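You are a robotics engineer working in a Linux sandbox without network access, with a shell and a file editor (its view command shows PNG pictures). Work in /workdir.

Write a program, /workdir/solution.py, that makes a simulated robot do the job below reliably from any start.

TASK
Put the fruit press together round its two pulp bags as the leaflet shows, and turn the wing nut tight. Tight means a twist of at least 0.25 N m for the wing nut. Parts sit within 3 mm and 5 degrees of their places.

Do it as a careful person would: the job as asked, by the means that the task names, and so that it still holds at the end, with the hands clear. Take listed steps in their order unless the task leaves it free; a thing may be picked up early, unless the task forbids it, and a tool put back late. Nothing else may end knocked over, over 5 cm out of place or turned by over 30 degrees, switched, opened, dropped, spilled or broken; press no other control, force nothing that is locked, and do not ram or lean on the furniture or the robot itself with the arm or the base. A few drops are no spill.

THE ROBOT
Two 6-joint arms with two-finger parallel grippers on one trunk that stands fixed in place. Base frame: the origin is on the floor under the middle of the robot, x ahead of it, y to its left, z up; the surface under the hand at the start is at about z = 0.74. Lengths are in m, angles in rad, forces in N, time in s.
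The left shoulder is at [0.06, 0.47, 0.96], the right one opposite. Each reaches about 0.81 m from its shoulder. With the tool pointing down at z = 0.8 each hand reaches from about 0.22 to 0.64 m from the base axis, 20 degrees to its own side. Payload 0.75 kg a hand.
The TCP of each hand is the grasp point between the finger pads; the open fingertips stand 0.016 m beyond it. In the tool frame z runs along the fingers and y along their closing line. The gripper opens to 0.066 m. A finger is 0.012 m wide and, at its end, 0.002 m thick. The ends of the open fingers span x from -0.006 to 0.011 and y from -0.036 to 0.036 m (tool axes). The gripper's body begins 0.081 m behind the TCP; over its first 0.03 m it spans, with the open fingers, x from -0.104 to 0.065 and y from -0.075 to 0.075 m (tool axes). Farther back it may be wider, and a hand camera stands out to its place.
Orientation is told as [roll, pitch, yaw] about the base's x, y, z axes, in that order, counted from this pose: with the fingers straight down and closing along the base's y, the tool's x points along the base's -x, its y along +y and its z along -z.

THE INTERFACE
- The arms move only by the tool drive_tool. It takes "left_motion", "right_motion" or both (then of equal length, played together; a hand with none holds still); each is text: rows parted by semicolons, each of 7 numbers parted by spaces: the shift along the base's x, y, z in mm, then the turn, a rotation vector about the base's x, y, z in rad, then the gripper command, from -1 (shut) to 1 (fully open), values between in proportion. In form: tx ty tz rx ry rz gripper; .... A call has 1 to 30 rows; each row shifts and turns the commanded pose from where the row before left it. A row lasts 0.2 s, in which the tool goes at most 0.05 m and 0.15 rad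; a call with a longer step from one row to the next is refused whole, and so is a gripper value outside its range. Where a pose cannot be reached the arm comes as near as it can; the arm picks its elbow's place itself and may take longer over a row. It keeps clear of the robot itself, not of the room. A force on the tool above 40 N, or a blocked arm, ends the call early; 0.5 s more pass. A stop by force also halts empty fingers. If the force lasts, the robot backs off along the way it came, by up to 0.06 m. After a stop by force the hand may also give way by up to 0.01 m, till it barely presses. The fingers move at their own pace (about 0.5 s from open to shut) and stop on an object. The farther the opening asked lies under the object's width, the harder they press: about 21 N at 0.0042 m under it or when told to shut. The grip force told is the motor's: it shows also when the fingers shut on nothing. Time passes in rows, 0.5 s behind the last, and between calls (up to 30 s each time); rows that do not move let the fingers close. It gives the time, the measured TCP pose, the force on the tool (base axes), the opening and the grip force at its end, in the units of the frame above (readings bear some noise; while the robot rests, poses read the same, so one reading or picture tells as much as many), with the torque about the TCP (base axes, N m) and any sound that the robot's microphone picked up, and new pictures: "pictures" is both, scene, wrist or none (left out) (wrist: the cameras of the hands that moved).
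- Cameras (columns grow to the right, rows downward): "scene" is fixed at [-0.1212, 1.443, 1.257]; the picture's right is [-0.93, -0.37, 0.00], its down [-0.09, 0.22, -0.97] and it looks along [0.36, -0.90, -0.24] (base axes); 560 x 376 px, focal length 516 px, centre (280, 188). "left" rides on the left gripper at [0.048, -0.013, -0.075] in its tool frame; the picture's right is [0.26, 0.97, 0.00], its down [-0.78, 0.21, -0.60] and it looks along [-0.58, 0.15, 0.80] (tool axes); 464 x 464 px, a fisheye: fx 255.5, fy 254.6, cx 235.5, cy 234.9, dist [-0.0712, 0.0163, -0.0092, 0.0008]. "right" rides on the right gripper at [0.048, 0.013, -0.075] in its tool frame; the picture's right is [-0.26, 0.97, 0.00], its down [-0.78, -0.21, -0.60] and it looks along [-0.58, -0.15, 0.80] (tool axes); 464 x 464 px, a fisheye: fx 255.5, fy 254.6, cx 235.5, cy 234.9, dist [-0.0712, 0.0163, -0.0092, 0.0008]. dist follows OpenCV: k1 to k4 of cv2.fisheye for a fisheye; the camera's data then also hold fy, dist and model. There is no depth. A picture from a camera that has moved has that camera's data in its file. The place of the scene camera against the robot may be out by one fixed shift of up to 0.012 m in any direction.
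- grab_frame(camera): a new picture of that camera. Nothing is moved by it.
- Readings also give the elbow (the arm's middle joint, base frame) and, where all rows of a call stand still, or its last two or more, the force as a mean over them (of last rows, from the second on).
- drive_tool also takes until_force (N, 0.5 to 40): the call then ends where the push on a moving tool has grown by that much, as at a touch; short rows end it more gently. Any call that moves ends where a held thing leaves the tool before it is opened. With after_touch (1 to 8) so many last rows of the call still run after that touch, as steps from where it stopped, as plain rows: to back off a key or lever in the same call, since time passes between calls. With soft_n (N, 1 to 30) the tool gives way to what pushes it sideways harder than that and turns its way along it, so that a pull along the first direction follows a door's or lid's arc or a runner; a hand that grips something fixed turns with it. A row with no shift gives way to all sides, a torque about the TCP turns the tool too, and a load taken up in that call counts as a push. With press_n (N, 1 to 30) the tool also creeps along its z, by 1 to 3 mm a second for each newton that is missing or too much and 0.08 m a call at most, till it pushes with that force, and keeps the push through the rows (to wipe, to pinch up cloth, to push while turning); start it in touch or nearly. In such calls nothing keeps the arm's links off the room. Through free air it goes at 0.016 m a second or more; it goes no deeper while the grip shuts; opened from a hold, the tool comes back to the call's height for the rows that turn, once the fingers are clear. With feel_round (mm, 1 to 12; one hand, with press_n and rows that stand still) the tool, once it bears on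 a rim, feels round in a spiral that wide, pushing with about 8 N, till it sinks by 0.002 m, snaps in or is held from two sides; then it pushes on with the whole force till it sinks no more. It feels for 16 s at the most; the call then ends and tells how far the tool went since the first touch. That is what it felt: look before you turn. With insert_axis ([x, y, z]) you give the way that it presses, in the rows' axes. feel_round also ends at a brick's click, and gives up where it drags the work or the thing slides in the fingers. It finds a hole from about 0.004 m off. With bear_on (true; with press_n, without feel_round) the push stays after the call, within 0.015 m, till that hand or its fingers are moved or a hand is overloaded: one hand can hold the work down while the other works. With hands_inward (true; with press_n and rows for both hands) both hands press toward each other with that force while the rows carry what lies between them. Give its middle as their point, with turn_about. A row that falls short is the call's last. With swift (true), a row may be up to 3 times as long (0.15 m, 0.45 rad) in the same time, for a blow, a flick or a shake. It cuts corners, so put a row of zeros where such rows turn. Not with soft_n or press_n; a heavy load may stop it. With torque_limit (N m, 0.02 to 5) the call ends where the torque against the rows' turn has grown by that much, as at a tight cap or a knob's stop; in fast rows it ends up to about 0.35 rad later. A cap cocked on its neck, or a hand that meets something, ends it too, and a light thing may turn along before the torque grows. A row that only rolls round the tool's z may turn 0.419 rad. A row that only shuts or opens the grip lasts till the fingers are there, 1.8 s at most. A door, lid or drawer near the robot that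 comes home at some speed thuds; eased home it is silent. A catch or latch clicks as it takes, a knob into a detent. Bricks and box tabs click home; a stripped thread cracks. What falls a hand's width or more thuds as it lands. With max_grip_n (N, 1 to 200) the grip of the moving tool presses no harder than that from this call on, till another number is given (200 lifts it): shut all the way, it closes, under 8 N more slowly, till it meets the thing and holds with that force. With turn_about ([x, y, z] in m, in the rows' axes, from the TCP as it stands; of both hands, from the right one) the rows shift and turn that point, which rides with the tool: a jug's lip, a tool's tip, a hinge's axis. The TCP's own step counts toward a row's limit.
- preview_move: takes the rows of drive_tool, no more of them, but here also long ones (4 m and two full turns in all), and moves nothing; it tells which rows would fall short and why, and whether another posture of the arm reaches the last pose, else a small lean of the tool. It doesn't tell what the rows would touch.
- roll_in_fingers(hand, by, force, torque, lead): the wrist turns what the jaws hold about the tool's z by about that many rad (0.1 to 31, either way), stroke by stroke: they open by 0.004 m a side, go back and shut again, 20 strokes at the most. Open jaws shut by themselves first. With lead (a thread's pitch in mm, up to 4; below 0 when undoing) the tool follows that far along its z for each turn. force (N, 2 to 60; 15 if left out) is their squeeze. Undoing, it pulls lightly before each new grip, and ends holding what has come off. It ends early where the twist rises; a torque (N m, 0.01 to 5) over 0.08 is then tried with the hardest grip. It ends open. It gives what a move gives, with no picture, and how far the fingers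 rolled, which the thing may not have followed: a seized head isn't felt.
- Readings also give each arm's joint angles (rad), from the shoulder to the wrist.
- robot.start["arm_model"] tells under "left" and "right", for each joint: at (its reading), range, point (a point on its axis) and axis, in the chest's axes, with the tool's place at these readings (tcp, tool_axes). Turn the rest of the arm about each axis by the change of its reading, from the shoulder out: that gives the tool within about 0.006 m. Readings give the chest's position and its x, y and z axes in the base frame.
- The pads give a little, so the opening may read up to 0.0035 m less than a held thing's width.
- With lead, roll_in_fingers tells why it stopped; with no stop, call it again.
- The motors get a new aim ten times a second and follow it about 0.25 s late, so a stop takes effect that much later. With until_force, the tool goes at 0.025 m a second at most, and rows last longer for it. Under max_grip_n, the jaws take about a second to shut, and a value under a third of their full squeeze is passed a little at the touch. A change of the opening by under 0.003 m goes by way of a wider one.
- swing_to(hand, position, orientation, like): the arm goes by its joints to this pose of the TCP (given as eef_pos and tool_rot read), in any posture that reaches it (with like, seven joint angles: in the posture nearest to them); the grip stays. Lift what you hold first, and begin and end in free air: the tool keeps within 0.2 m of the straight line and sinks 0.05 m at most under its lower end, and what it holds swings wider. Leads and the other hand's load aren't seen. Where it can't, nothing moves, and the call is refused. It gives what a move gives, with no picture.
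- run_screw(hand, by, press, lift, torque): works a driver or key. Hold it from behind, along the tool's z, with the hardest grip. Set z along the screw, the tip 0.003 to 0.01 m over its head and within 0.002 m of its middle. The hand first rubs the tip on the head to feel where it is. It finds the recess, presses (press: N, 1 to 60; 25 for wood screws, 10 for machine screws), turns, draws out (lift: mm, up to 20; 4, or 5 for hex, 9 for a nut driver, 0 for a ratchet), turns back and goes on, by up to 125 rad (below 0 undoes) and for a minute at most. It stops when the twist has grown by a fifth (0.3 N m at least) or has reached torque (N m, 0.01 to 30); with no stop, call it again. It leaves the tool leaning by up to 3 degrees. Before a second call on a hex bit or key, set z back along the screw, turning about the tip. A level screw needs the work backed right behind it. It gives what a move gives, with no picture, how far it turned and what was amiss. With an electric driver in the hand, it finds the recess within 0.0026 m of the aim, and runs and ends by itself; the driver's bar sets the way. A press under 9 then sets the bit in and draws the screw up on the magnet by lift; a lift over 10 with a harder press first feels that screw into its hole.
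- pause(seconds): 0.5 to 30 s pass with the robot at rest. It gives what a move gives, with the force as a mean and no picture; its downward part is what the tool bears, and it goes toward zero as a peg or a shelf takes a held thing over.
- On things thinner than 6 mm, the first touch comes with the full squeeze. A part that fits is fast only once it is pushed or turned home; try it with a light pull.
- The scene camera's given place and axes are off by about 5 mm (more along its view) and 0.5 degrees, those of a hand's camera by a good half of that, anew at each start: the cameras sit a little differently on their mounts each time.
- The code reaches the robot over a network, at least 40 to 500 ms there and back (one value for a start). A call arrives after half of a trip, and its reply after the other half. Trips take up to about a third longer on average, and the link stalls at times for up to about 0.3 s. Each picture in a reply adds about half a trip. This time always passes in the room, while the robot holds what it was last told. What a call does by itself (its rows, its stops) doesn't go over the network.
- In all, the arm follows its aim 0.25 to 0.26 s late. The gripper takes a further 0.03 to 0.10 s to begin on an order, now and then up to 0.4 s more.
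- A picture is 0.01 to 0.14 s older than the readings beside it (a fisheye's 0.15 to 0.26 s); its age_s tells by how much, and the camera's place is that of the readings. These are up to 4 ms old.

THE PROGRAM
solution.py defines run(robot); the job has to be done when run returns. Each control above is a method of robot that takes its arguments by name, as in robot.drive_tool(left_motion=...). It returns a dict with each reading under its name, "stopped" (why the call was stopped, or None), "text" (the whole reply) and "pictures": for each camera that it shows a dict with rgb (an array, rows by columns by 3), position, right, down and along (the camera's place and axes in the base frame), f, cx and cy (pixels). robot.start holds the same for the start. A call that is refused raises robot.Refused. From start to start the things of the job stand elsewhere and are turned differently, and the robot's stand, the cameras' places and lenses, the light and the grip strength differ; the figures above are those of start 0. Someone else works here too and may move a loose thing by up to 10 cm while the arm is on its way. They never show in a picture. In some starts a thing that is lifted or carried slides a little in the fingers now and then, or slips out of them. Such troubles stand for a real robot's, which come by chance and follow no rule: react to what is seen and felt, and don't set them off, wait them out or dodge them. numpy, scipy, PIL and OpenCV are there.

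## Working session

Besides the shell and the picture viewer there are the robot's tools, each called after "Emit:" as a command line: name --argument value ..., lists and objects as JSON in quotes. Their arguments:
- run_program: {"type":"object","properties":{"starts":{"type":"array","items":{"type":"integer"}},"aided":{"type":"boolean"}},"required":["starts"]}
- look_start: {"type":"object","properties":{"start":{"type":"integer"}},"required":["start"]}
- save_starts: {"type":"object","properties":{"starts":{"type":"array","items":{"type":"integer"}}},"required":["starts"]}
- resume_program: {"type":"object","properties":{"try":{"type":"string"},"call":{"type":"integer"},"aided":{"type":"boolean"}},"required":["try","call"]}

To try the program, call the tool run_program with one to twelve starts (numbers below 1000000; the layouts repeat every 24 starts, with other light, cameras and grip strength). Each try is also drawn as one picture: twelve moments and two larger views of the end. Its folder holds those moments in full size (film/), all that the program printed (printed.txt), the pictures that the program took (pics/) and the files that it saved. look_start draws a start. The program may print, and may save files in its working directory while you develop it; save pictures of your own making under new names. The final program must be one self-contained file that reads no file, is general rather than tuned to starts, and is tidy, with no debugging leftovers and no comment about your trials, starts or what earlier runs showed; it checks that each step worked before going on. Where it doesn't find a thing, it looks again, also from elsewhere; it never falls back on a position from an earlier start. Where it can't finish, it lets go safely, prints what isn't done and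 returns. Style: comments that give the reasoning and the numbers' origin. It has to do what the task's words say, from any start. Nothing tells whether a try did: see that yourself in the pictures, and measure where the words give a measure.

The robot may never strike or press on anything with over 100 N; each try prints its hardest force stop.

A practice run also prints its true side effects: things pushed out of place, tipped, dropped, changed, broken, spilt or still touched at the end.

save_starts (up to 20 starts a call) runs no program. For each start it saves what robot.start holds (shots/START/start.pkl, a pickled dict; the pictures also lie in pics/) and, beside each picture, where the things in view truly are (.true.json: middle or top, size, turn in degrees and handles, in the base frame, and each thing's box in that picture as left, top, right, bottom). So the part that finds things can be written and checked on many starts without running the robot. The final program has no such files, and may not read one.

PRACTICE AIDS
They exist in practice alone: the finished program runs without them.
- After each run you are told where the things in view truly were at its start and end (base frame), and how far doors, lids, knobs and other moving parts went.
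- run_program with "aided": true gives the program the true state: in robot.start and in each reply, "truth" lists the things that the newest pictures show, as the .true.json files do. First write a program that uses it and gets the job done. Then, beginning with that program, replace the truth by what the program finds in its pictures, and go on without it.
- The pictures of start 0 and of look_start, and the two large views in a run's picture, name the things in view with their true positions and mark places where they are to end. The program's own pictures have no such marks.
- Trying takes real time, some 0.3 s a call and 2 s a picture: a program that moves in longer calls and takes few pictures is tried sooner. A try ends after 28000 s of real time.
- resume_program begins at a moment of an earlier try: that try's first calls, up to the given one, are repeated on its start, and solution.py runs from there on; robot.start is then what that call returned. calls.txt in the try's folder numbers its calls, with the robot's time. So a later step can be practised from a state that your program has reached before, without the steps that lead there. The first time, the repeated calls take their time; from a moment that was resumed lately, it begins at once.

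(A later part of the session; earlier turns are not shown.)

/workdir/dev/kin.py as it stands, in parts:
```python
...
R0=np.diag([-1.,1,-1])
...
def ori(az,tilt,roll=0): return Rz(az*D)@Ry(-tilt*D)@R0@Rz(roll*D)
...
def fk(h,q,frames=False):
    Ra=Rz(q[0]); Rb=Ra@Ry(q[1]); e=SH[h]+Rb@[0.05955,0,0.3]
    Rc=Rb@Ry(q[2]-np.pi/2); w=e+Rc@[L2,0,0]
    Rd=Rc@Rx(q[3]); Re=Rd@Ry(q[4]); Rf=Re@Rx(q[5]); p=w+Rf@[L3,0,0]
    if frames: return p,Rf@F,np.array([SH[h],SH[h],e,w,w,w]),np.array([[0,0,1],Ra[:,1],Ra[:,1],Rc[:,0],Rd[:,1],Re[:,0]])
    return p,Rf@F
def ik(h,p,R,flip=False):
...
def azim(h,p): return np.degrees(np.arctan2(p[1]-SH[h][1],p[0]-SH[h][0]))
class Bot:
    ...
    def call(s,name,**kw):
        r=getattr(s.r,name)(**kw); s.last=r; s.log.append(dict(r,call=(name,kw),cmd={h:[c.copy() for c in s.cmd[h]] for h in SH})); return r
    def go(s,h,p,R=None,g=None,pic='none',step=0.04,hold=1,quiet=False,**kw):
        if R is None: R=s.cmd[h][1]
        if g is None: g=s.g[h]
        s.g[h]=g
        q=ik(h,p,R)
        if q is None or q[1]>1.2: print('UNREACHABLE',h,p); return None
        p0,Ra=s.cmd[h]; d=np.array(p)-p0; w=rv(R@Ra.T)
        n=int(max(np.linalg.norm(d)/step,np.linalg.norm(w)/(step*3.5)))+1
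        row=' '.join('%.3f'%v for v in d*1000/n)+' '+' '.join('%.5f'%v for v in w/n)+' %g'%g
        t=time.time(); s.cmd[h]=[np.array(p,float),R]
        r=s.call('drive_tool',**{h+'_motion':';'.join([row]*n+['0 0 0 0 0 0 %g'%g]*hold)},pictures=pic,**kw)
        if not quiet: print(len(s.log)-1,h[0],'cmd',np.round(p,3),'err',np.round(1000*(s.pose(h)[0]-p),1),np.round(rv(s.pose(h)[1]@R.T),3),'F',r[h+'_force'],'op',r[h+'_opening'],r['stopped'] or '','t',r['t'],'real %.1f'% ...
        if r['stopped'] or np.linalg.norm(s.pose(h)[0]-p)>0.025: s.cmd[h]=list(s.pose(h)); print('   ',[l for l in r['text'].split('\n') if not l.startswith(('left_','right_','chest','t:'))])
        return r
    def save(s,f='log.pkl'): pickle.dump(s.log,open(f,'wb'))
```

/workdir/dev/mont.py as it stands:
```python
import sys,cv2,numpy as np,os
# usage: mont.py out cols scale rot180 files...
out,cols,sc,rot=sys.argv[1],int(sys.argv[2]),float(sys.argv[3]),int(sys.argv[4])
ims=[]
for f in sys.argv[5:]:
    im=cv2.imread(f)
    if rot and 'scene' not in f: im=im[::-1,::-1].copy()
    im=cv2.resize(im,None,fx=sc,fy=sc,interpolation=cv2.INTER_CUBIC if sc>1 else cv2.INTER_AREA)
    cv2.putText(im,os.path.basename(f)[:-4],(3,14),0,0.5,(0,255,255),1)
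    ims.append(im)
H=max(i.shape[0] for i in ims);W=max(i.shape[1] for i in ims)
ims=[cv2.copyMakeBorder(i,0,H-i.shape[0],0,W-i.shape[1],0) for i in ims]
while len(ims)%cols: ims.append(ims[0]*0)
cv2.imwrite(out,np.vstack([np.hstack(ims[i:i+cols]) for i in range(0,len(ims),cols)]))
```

View /workdir/v/a.png

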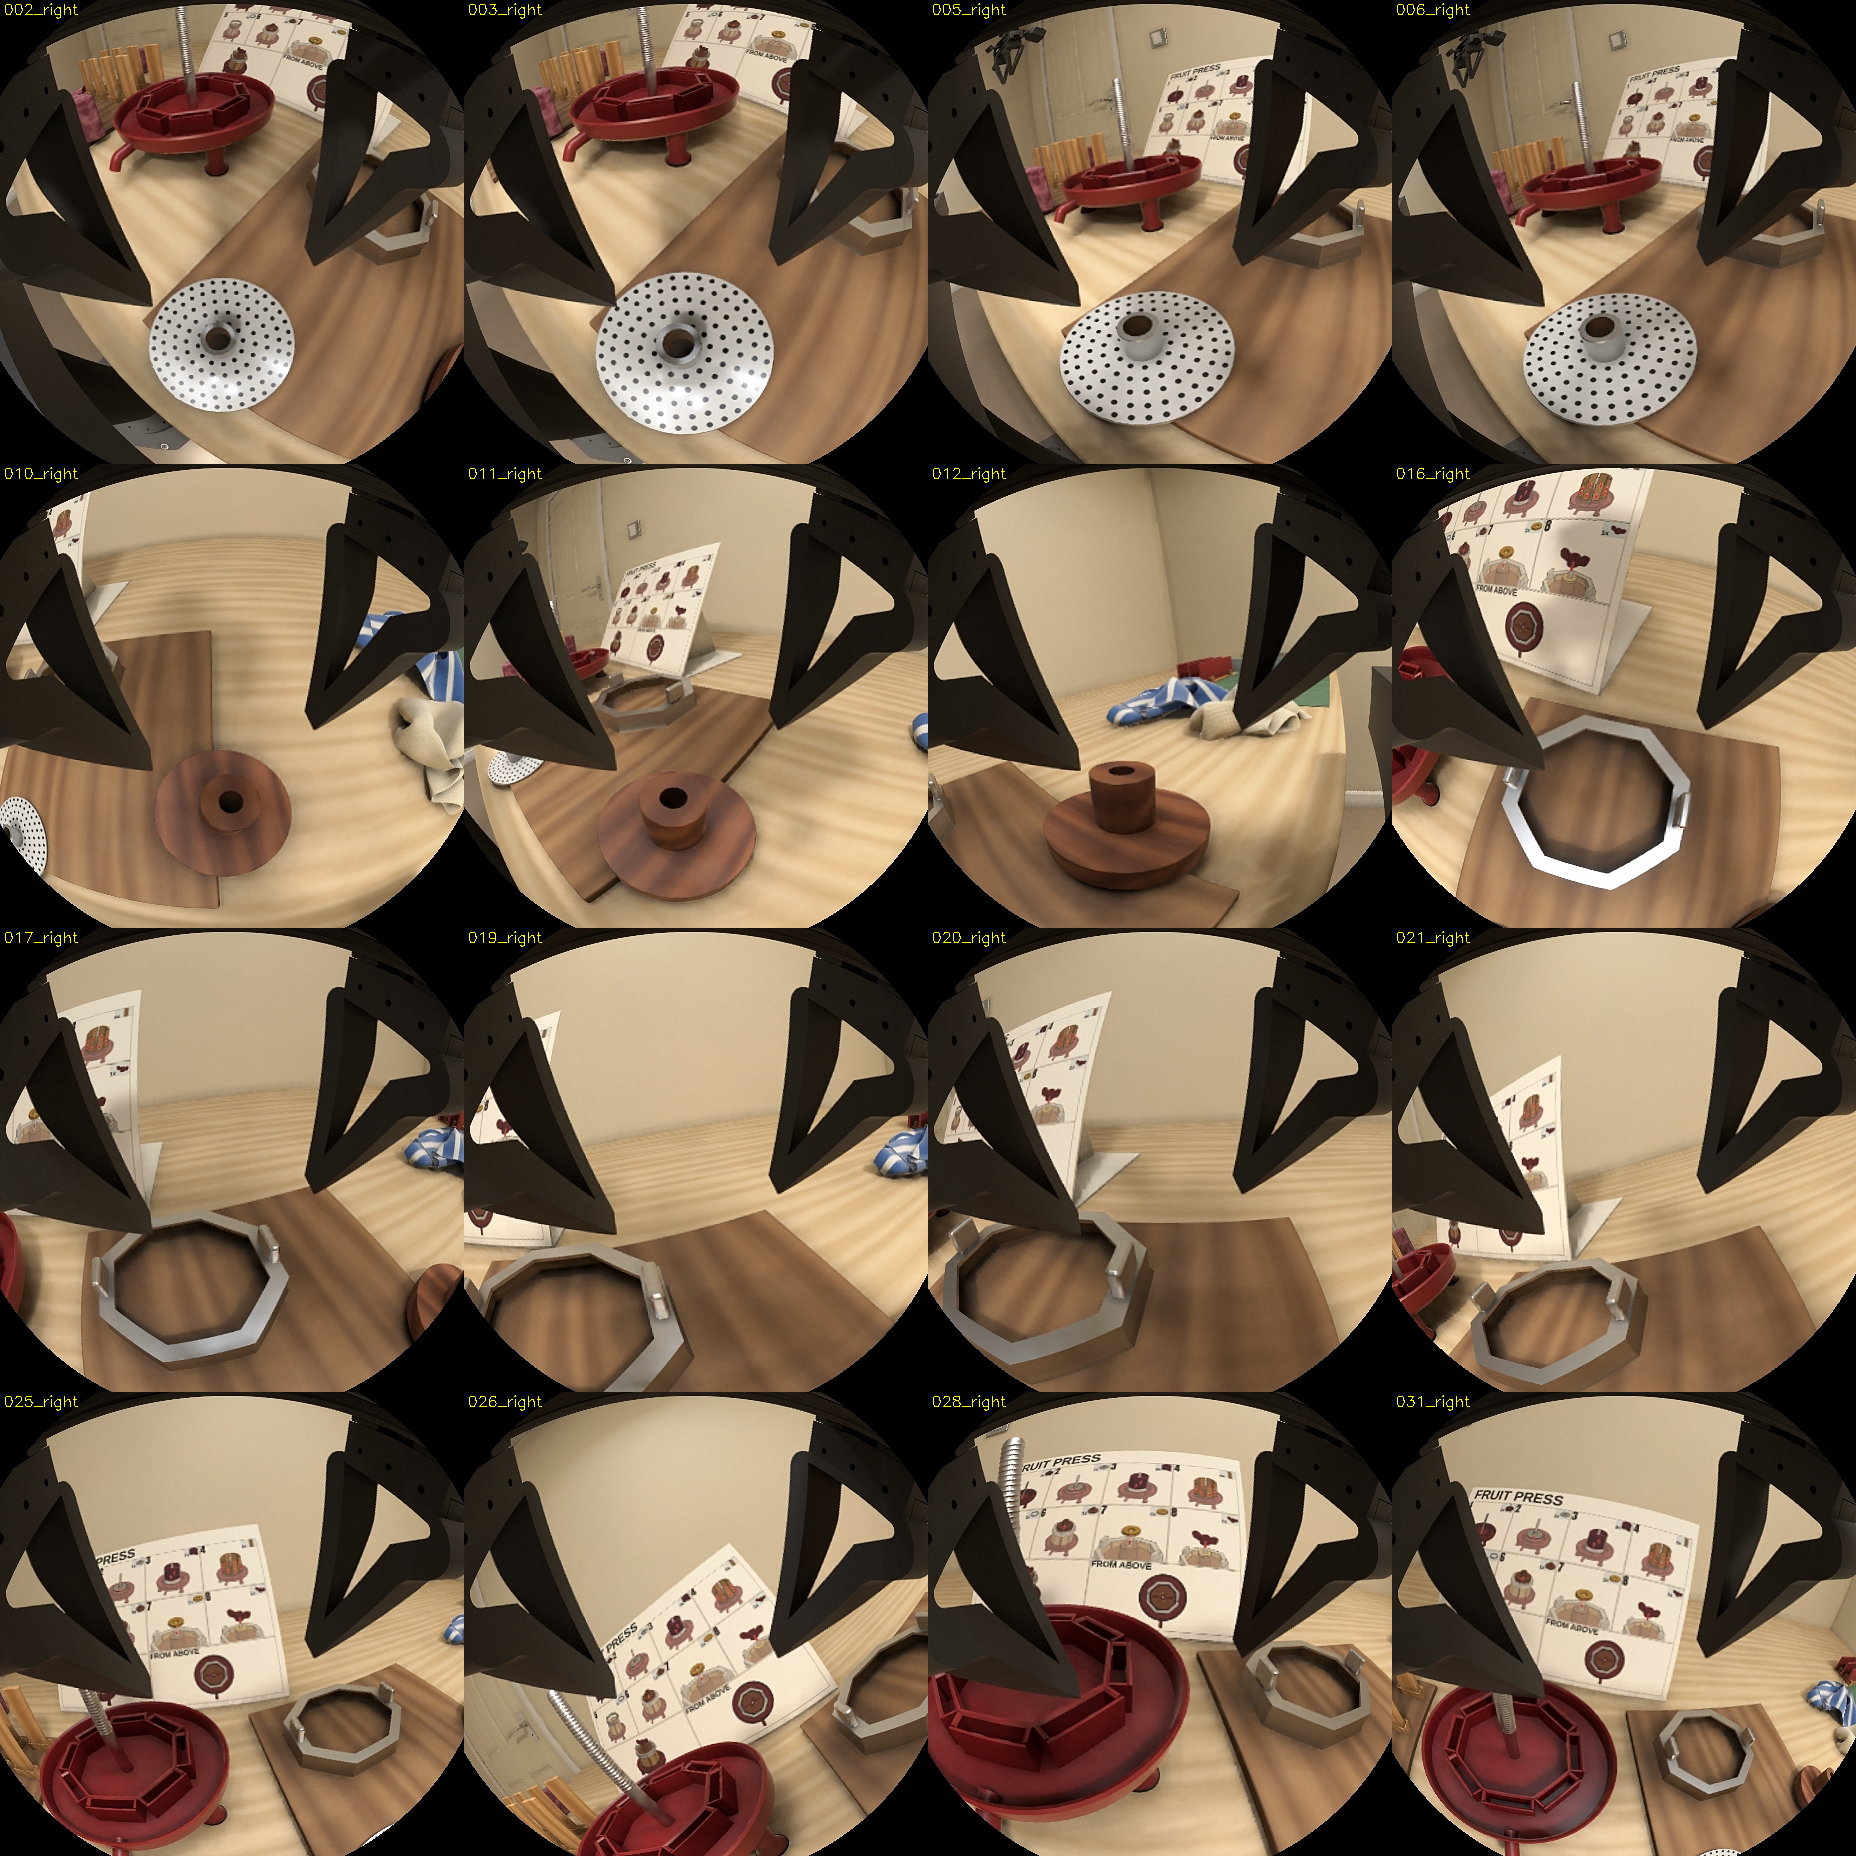

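```bash
cd /workdir/runs/005_start2; python3 - <<'E'
import sys; sys.path.insert(0,'/workdir/dev')
from kin import *
L=pickle.load(open('log.pkl','rb'))
for i,r in enumerate(L):
    x=[l for l in r['text'].split('\n') if not l.startswith(('left_','right_','chest','t:')) and 'allow a turn' not in l]
    if x:
        h='left' if 'left_motion' in r['call'][1] else 'right'
        print(i,r['stopped'],x,L[i-1][h+'_joint angles'],r[h+'_joint angles'],np.round(ik(h,*r['cmd'][h]),2))
for i in (15,16,17): print(L[i]['right_joint angles'],np.round(ik('right',*L[i]['cmd']['right']),2),L[i]['call'][1]['right_motion'][:60],L[i]['call'][1]['right_motion'].count(';'),L[i]['t'])
print(L[16]['text'])
E
python3 /workdir/dev/mont.py /workdir/v/a.png 4 1 1 $(ls pics/0*_left.png | sed -n 2,17p) pics/072_right.png pics/073_right.png
```

```text
4 None ["right hand out of reach, approached as far as the arm can: row 5 (row 5: the arm can't take that pose from this posture; short by 0.008 m and 0.105 rad)"] [0.873, 0.311, 0.0, 2.012, 0.028, 0.764, -0.065] [0.857, 0.077, 0.0, 2.505, 0.841, 0.073, -0.897] [ 0.86  0.09  2.64  2.98  0.25 -3.03]
5 None ["right hand out of reach, approached as far as the arm can: row 1 (row 1: the arm can't take that pose from this posture; short by 0.01 m and 0.122 rad)"] [0.857, 0.077, 0.0, 2.505, 0.841, 0.073, -0.897] [0.857, 0.073, 0.0, 2.51, 0.906, 0.066, -0.962] [0.8  0.45 2.96 3.02 1.45 3.11]
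12 None ['right hand out of reach, approached as far as the arm can: row 11 (row 11: joint 4 at its end (1 is at the shoulder); short by 0.025 m and 0.14 rad)'] [0.946, -0.171, 0.0, 2.585, 2.217, -1.058, -0.901] [0.527, 0.454, 0.0, 1.484, 3.063, -1.178, -3.009] [ 0.5   0.59  1.24 -0.    1.35 -0.02]
13 None ['right hand out of reach, approached as far as the arm can: row 2 (row 2: joint 4, 6 at its end (1 is at the shoulder); short by 0.017 m and 0.105 rad)'] [0.527, 0.454, 0.0, 1.484, 3.063, -1.178, -3.009] [0.527, 0.529, 0.0, 1.386, 3.06, -1.232, -3.039] [ 0.5   0.61  1.28 -0.    1.29 -0.02]
16 None ["right hand out of reach, approached as far as the arm can: row 4 (row 4: the arm can't take that pose from this posture; short by 0.001 m and 0.105 rad)"] [0.543, 0.29, 0.0, 2.131, 2.037, -0.426, -1.559] [0.401, 0.281, 0.0, 2.187, 2.414, -0.086, -2.402] [ 0.18  0.45  1.89  0.85  0.68 -1.69]
45 None ["left hand out of reach, approached as far as the arm can: row 1 (row 1: the arm can't take that pose from this posture; short by 0.022 m and 0.0 rad)"] [0.696, -0.105, 0.0, 2.59, -0.037, -0.093, 0.04] [0.707, -0.166, 0.0, 2.585, -0.056, -0.017, 0.063] [-0.7  -0.41  2.37  0.01  0.44 -0.01]
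[0.543, 0.29, 0.0, 2.131, 2.037, -0.426, -1.559] [ 0.5   0.34  2.1  -0.96  0.32  1.36] 10.581 -21.667 -15.754 0.00000 -0.05818 0.00000 1;10.581 -21 4 27.1
[0.401, 0.281, 0.0, 2.187, 2.414, -0.086, -2.402] [ 0.18  0.45  1.89  0.85  0.68 -1.69] 1.631 0.559 0.000 -0.00000 0.00000 0.13575 1;1.631 0.559 0.0 10 28.6
[0.29, 0.14, 0.0, 2.393, 2.363, 0.241, -2.318] [ 0.06  0.36  2.09  1.28  0.79 -2.17] -13.955 -5.841 13.695 0.12301 -0.04477 -0.00000 1;-13.955 -5 3 30.1
t: 28.6
left_eef_pos: [0.4035, 0.3493, 1.0754]
left_tool_rot: [0.007, 0.018, 0.0]
left_force: [-0.3, -0.5, -0.3]
left_wrist_torque: [-0.05, -0.03, 0.02]
left_opening: 0.066
left_finger_force: 0.2
left_joint angles: [0.339, 0.03, 0.0, 1.484, 0.0, 1.648, 0.339]
left_elbow: [0.1248, 0.4471, 1.258]
right_eef_pos: [0.4711, -0.3082, 0.8334]
right_tool_rot: [-0.045, -0.609, 0.382]
right_force: [5.9, 2.5, -4.3]
right_wrist_torque: [-0.05, 0.04, -0.1]
right_opening: 0.066
right_finger_force: 0.0
right_joint angles: [0.401, 0.281, 0.0, 2.187, 2.414, -0.086, -2.402]
right_elbow: [0.189, -0.415, 1.2321]
right hand out of reach, approached as far as the arm can: row 4 (row 4: the arm can't take that pose from this posture; short by 0.001 m and 0.105 rad)
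right joints allow a turn about the tool's z of: [5.76, -0.698]
chest position: [0.0, -0.0001, 0.96]
chest axes: [[1.0, 0.0, 0.0], [0.0, 1.0, 0.0], [0.0, 0.0, 1.0]]
```

View /workdir/v/a.png

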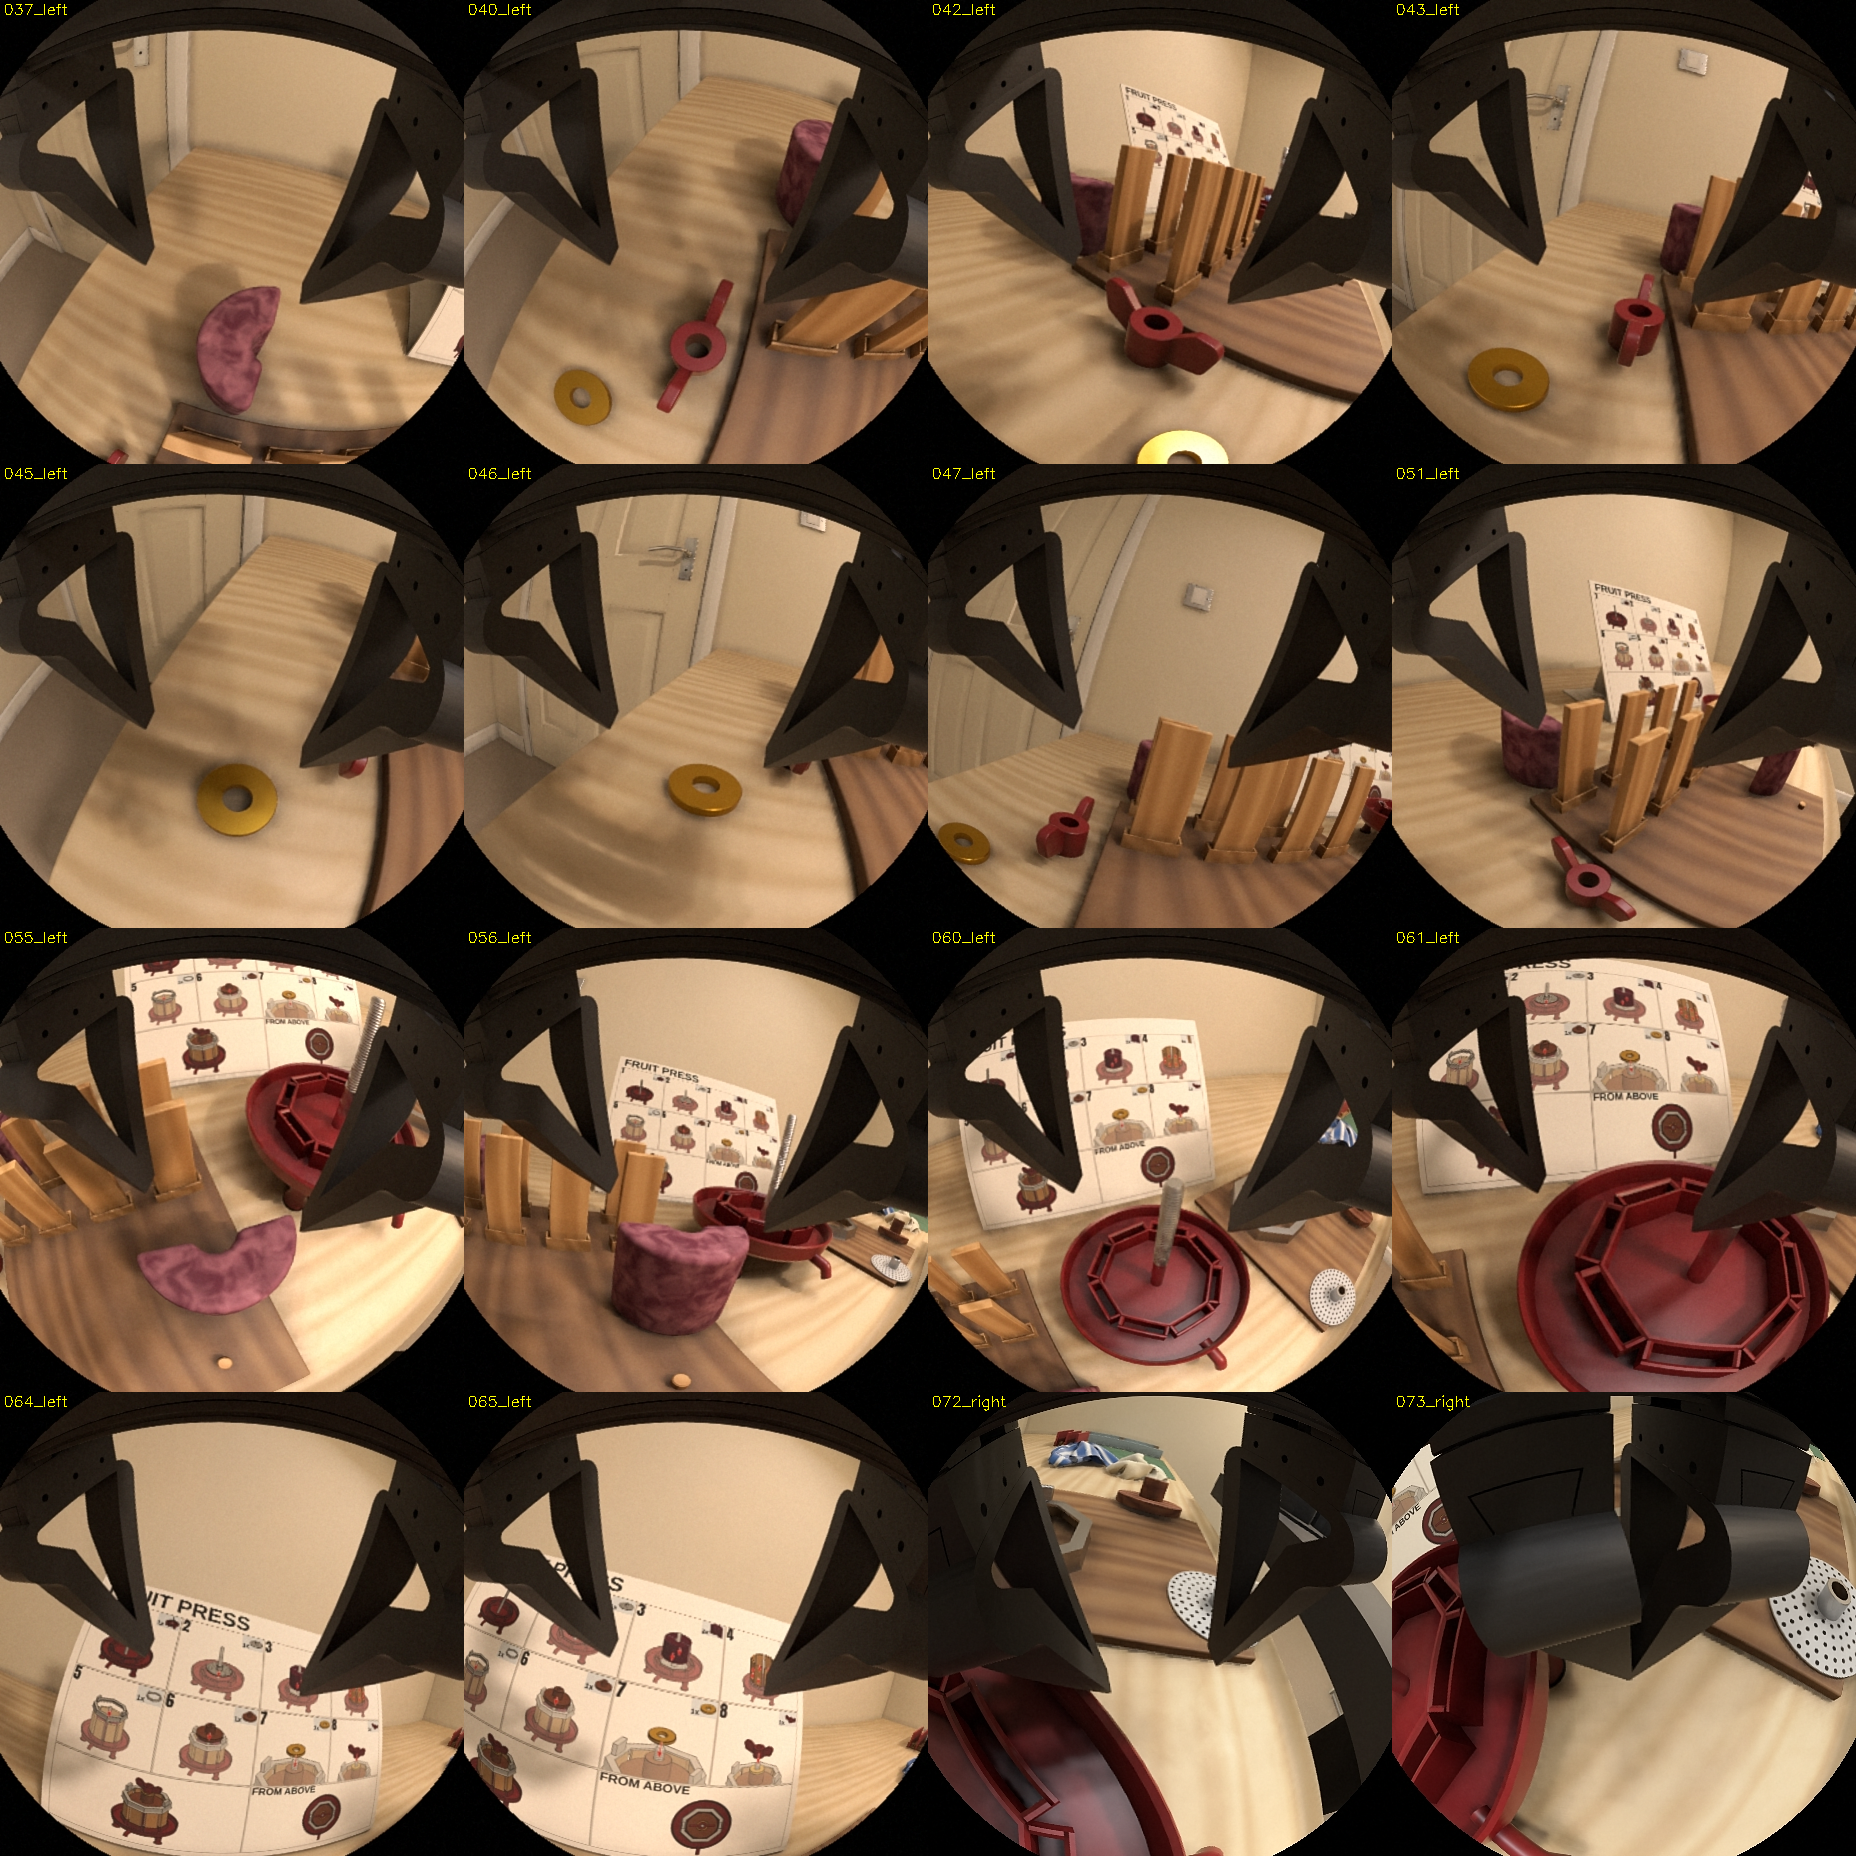

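```bash
cd /workdir/runs/005_start2; cat > /workdir/dev/crop.py <<'E'
import sys,cv2,numpy as np
# usage: crop.py out gamma file:x0:y0:w:h:scale ... (coordinates in the upright picture)
ims=[]
g=float(sys.argv[2])
for a in sys.argv[3:]:
    f,x,y,w,h,s=a.split(':'); x,y,w,h=map(int,(x,y,w,h)); im=cv2.imread(f)
    if 'left' in f or 'right' in f: im=im[::-1,::-1]
    im=(255*(im[y:y+h,x:x+w]/255.)**g).astype(np.uint8)
    ims.append(cv2.resize(im,None,fx=float(s),fy=float(s),interpolation=cv2.INTER_CUBIC))
H=max(i.shape[0] for i in ims)
cv2.imwrite(sys.argv[1],np.hstack([cv2.copyMakeBorder(i,0,H-i.shape[0],0,4,0) for i in ims]))
E
python3 /workdir/dev/crop.py /workdir/v/a.png 0.6 pics/028_right.png:0:200:270:240:3.2 pics/061_left.png:160:225:270:239:3.2
python3 /workdir/dev/crop.py /workdir/v/b.png 0.8 pics/065_left.png:165:215:90:85:6 pics/064_left.png:65:280:80:85:6 pics/064_left.png:100:380:95:84:6
```

```text
(no output)
```

View /workdir/v/a.png

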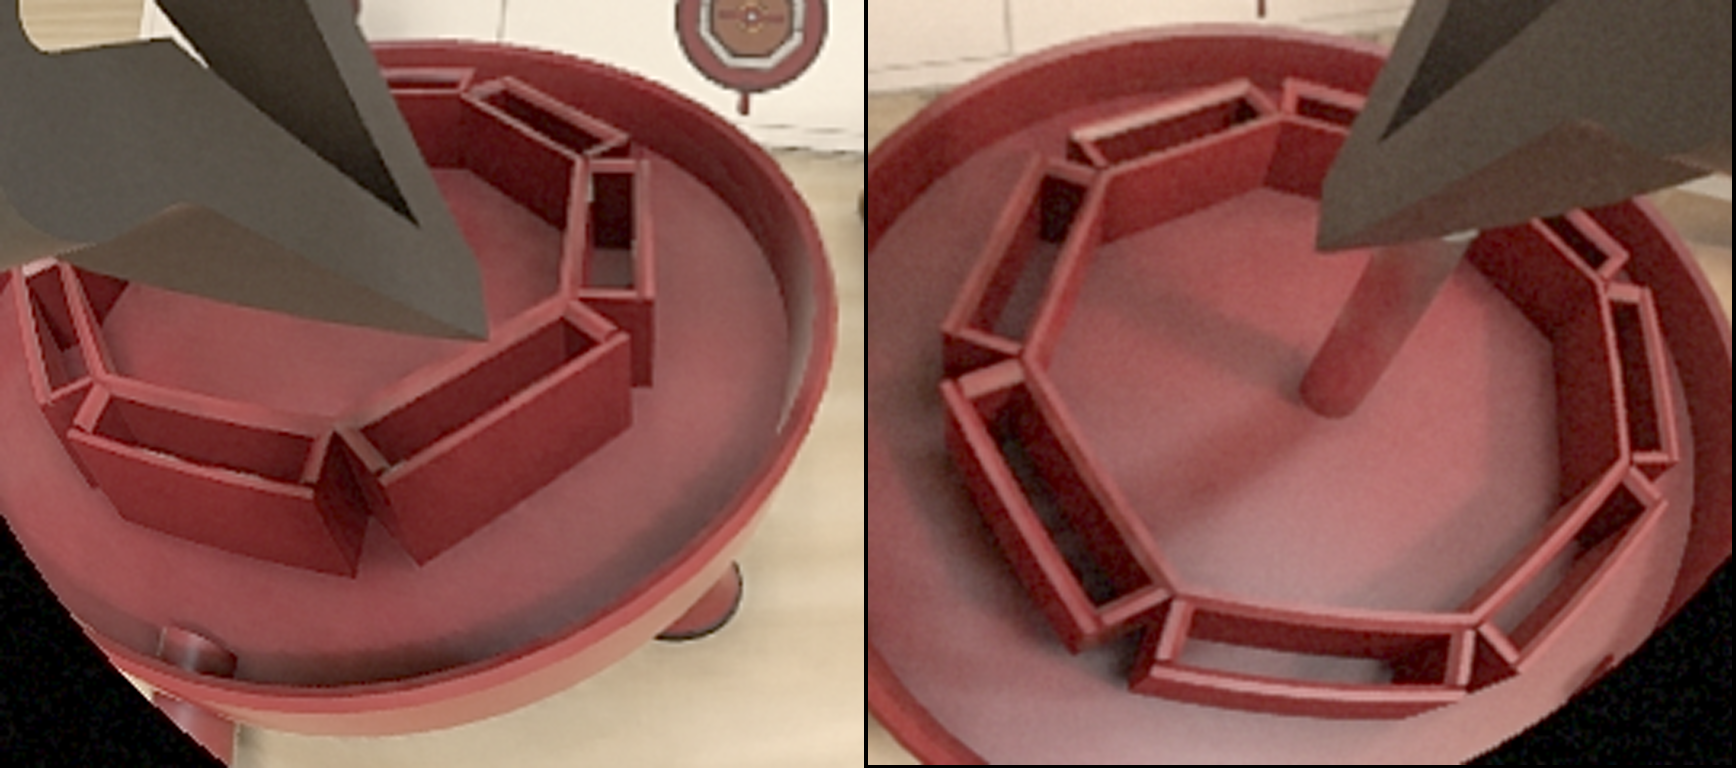

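View /workdir/v/b.png

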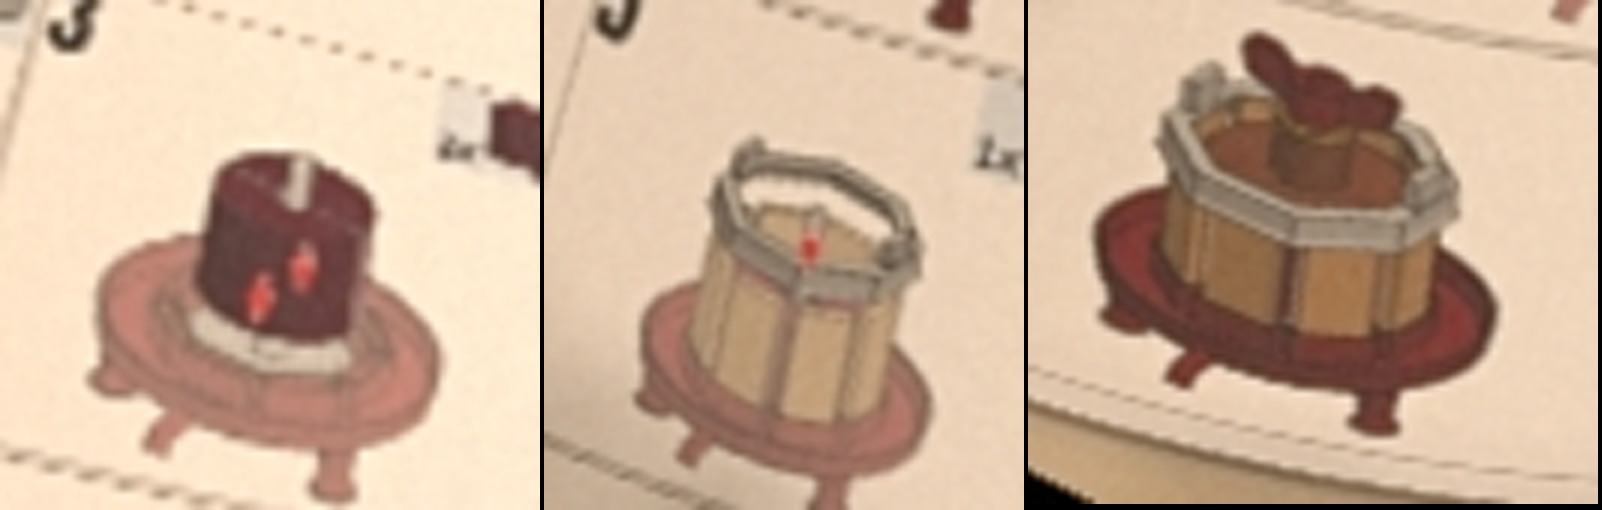

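```bash
cd /workdir; sed -i "s/if r\['stopped'\] or np.linalg.norm(s.pose(h)\[0\]-p)>0.025:/if r['stopped'] or 'out of reach' in r['text']:/" dev/kin.py; cat > solution.py <<'E'
import sys; sys.path.insert(0,'/workdir/dev')
from kin import *
def extra(r): return [l for l in r['text'].split('\n') if not l.startswith(('left_','right_','chest','t:'))]
def run(robot):
    b=Bot(robot); print(time.strftime('%T'))
    try:
        h='right'
        r=robot.preview_move(right_motion='10 0 0 0 0 0 1; 10 0 0 0 0 0 1'); print(r)
        r=robot.preview_move(right_motion='400 0 0 0 0 0 1'); print(r)
        b.go(h,[0.36,-0.15,1.0],ori(45,15))
        r=b.call('grab_frame',camera='scene'); c=np.array([t for t in r['truth'] if t['name']=='press pan'][0]['centre'])*[1,1,0]
        az=azim(h,c); R=ori(az,15,90); u=np.array([-np.cos(az*D),-np.sin(az*D),0])
        p=c+0.1*u
        b.go(h,p+[0,0,0.93],R,g=0.3,pic='wrist')
        b.go(h,p+[0,0,0.84],R,pic='wrist')
        r=b.go(h,p+[0,0,0.77],R,pic='both',until_force=12); print(extra(r),r['right_eef_pos'])
        b.go(h,b.cmd[h][0],R)
        b.go(h,b.cmd[h][0]+[0,0,0.004],R)
        b.go(h,b.cmd[h][0],R,g=-1,pic='both',hold=4)
        for i in range(4):
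            r=b.go(h,b.cmd[h][0]+0.012*u,R,pic='scene',step=0.005)
            print([(t['centre'],t['yaw'],t['tilt']) for t in r['truth'] if t['name']=='press pan'])
        b.go(h,b.cmd[h][0]-0.02*u,R)
        b.go(h,b.cmd[h][0],R,g=0.3,hold=3)
        b.go(h,b.cmd[h][0]+[0,0,0.17],R,pic='both')
        p=np.array([0.42,-0.12,0.98]);R=ori(45,35)
        r=b.call('swing_to',hand=h,position=list(p),orientation=list(Rot.from_matrix(R@R0).as_euler('xyz'))); print(r['text']); b.cmd[h]=[p,R]
        rng=np.random.default_rng(0)
        for i in range(40):
            s=[1,3,8,20][i%4]
            q=ik(h,*b.cmd[h])+rng.normal(size=6)*s*0.0015*np.array([1,1,1,2,2,2])
            b.go(h,*fk(h,q),quiet=True,hold=[0,0,1,3][(i//4)%4])
    finally: b.save(); print(time.strftime('%T'))
E
```

```text
(no output)
```

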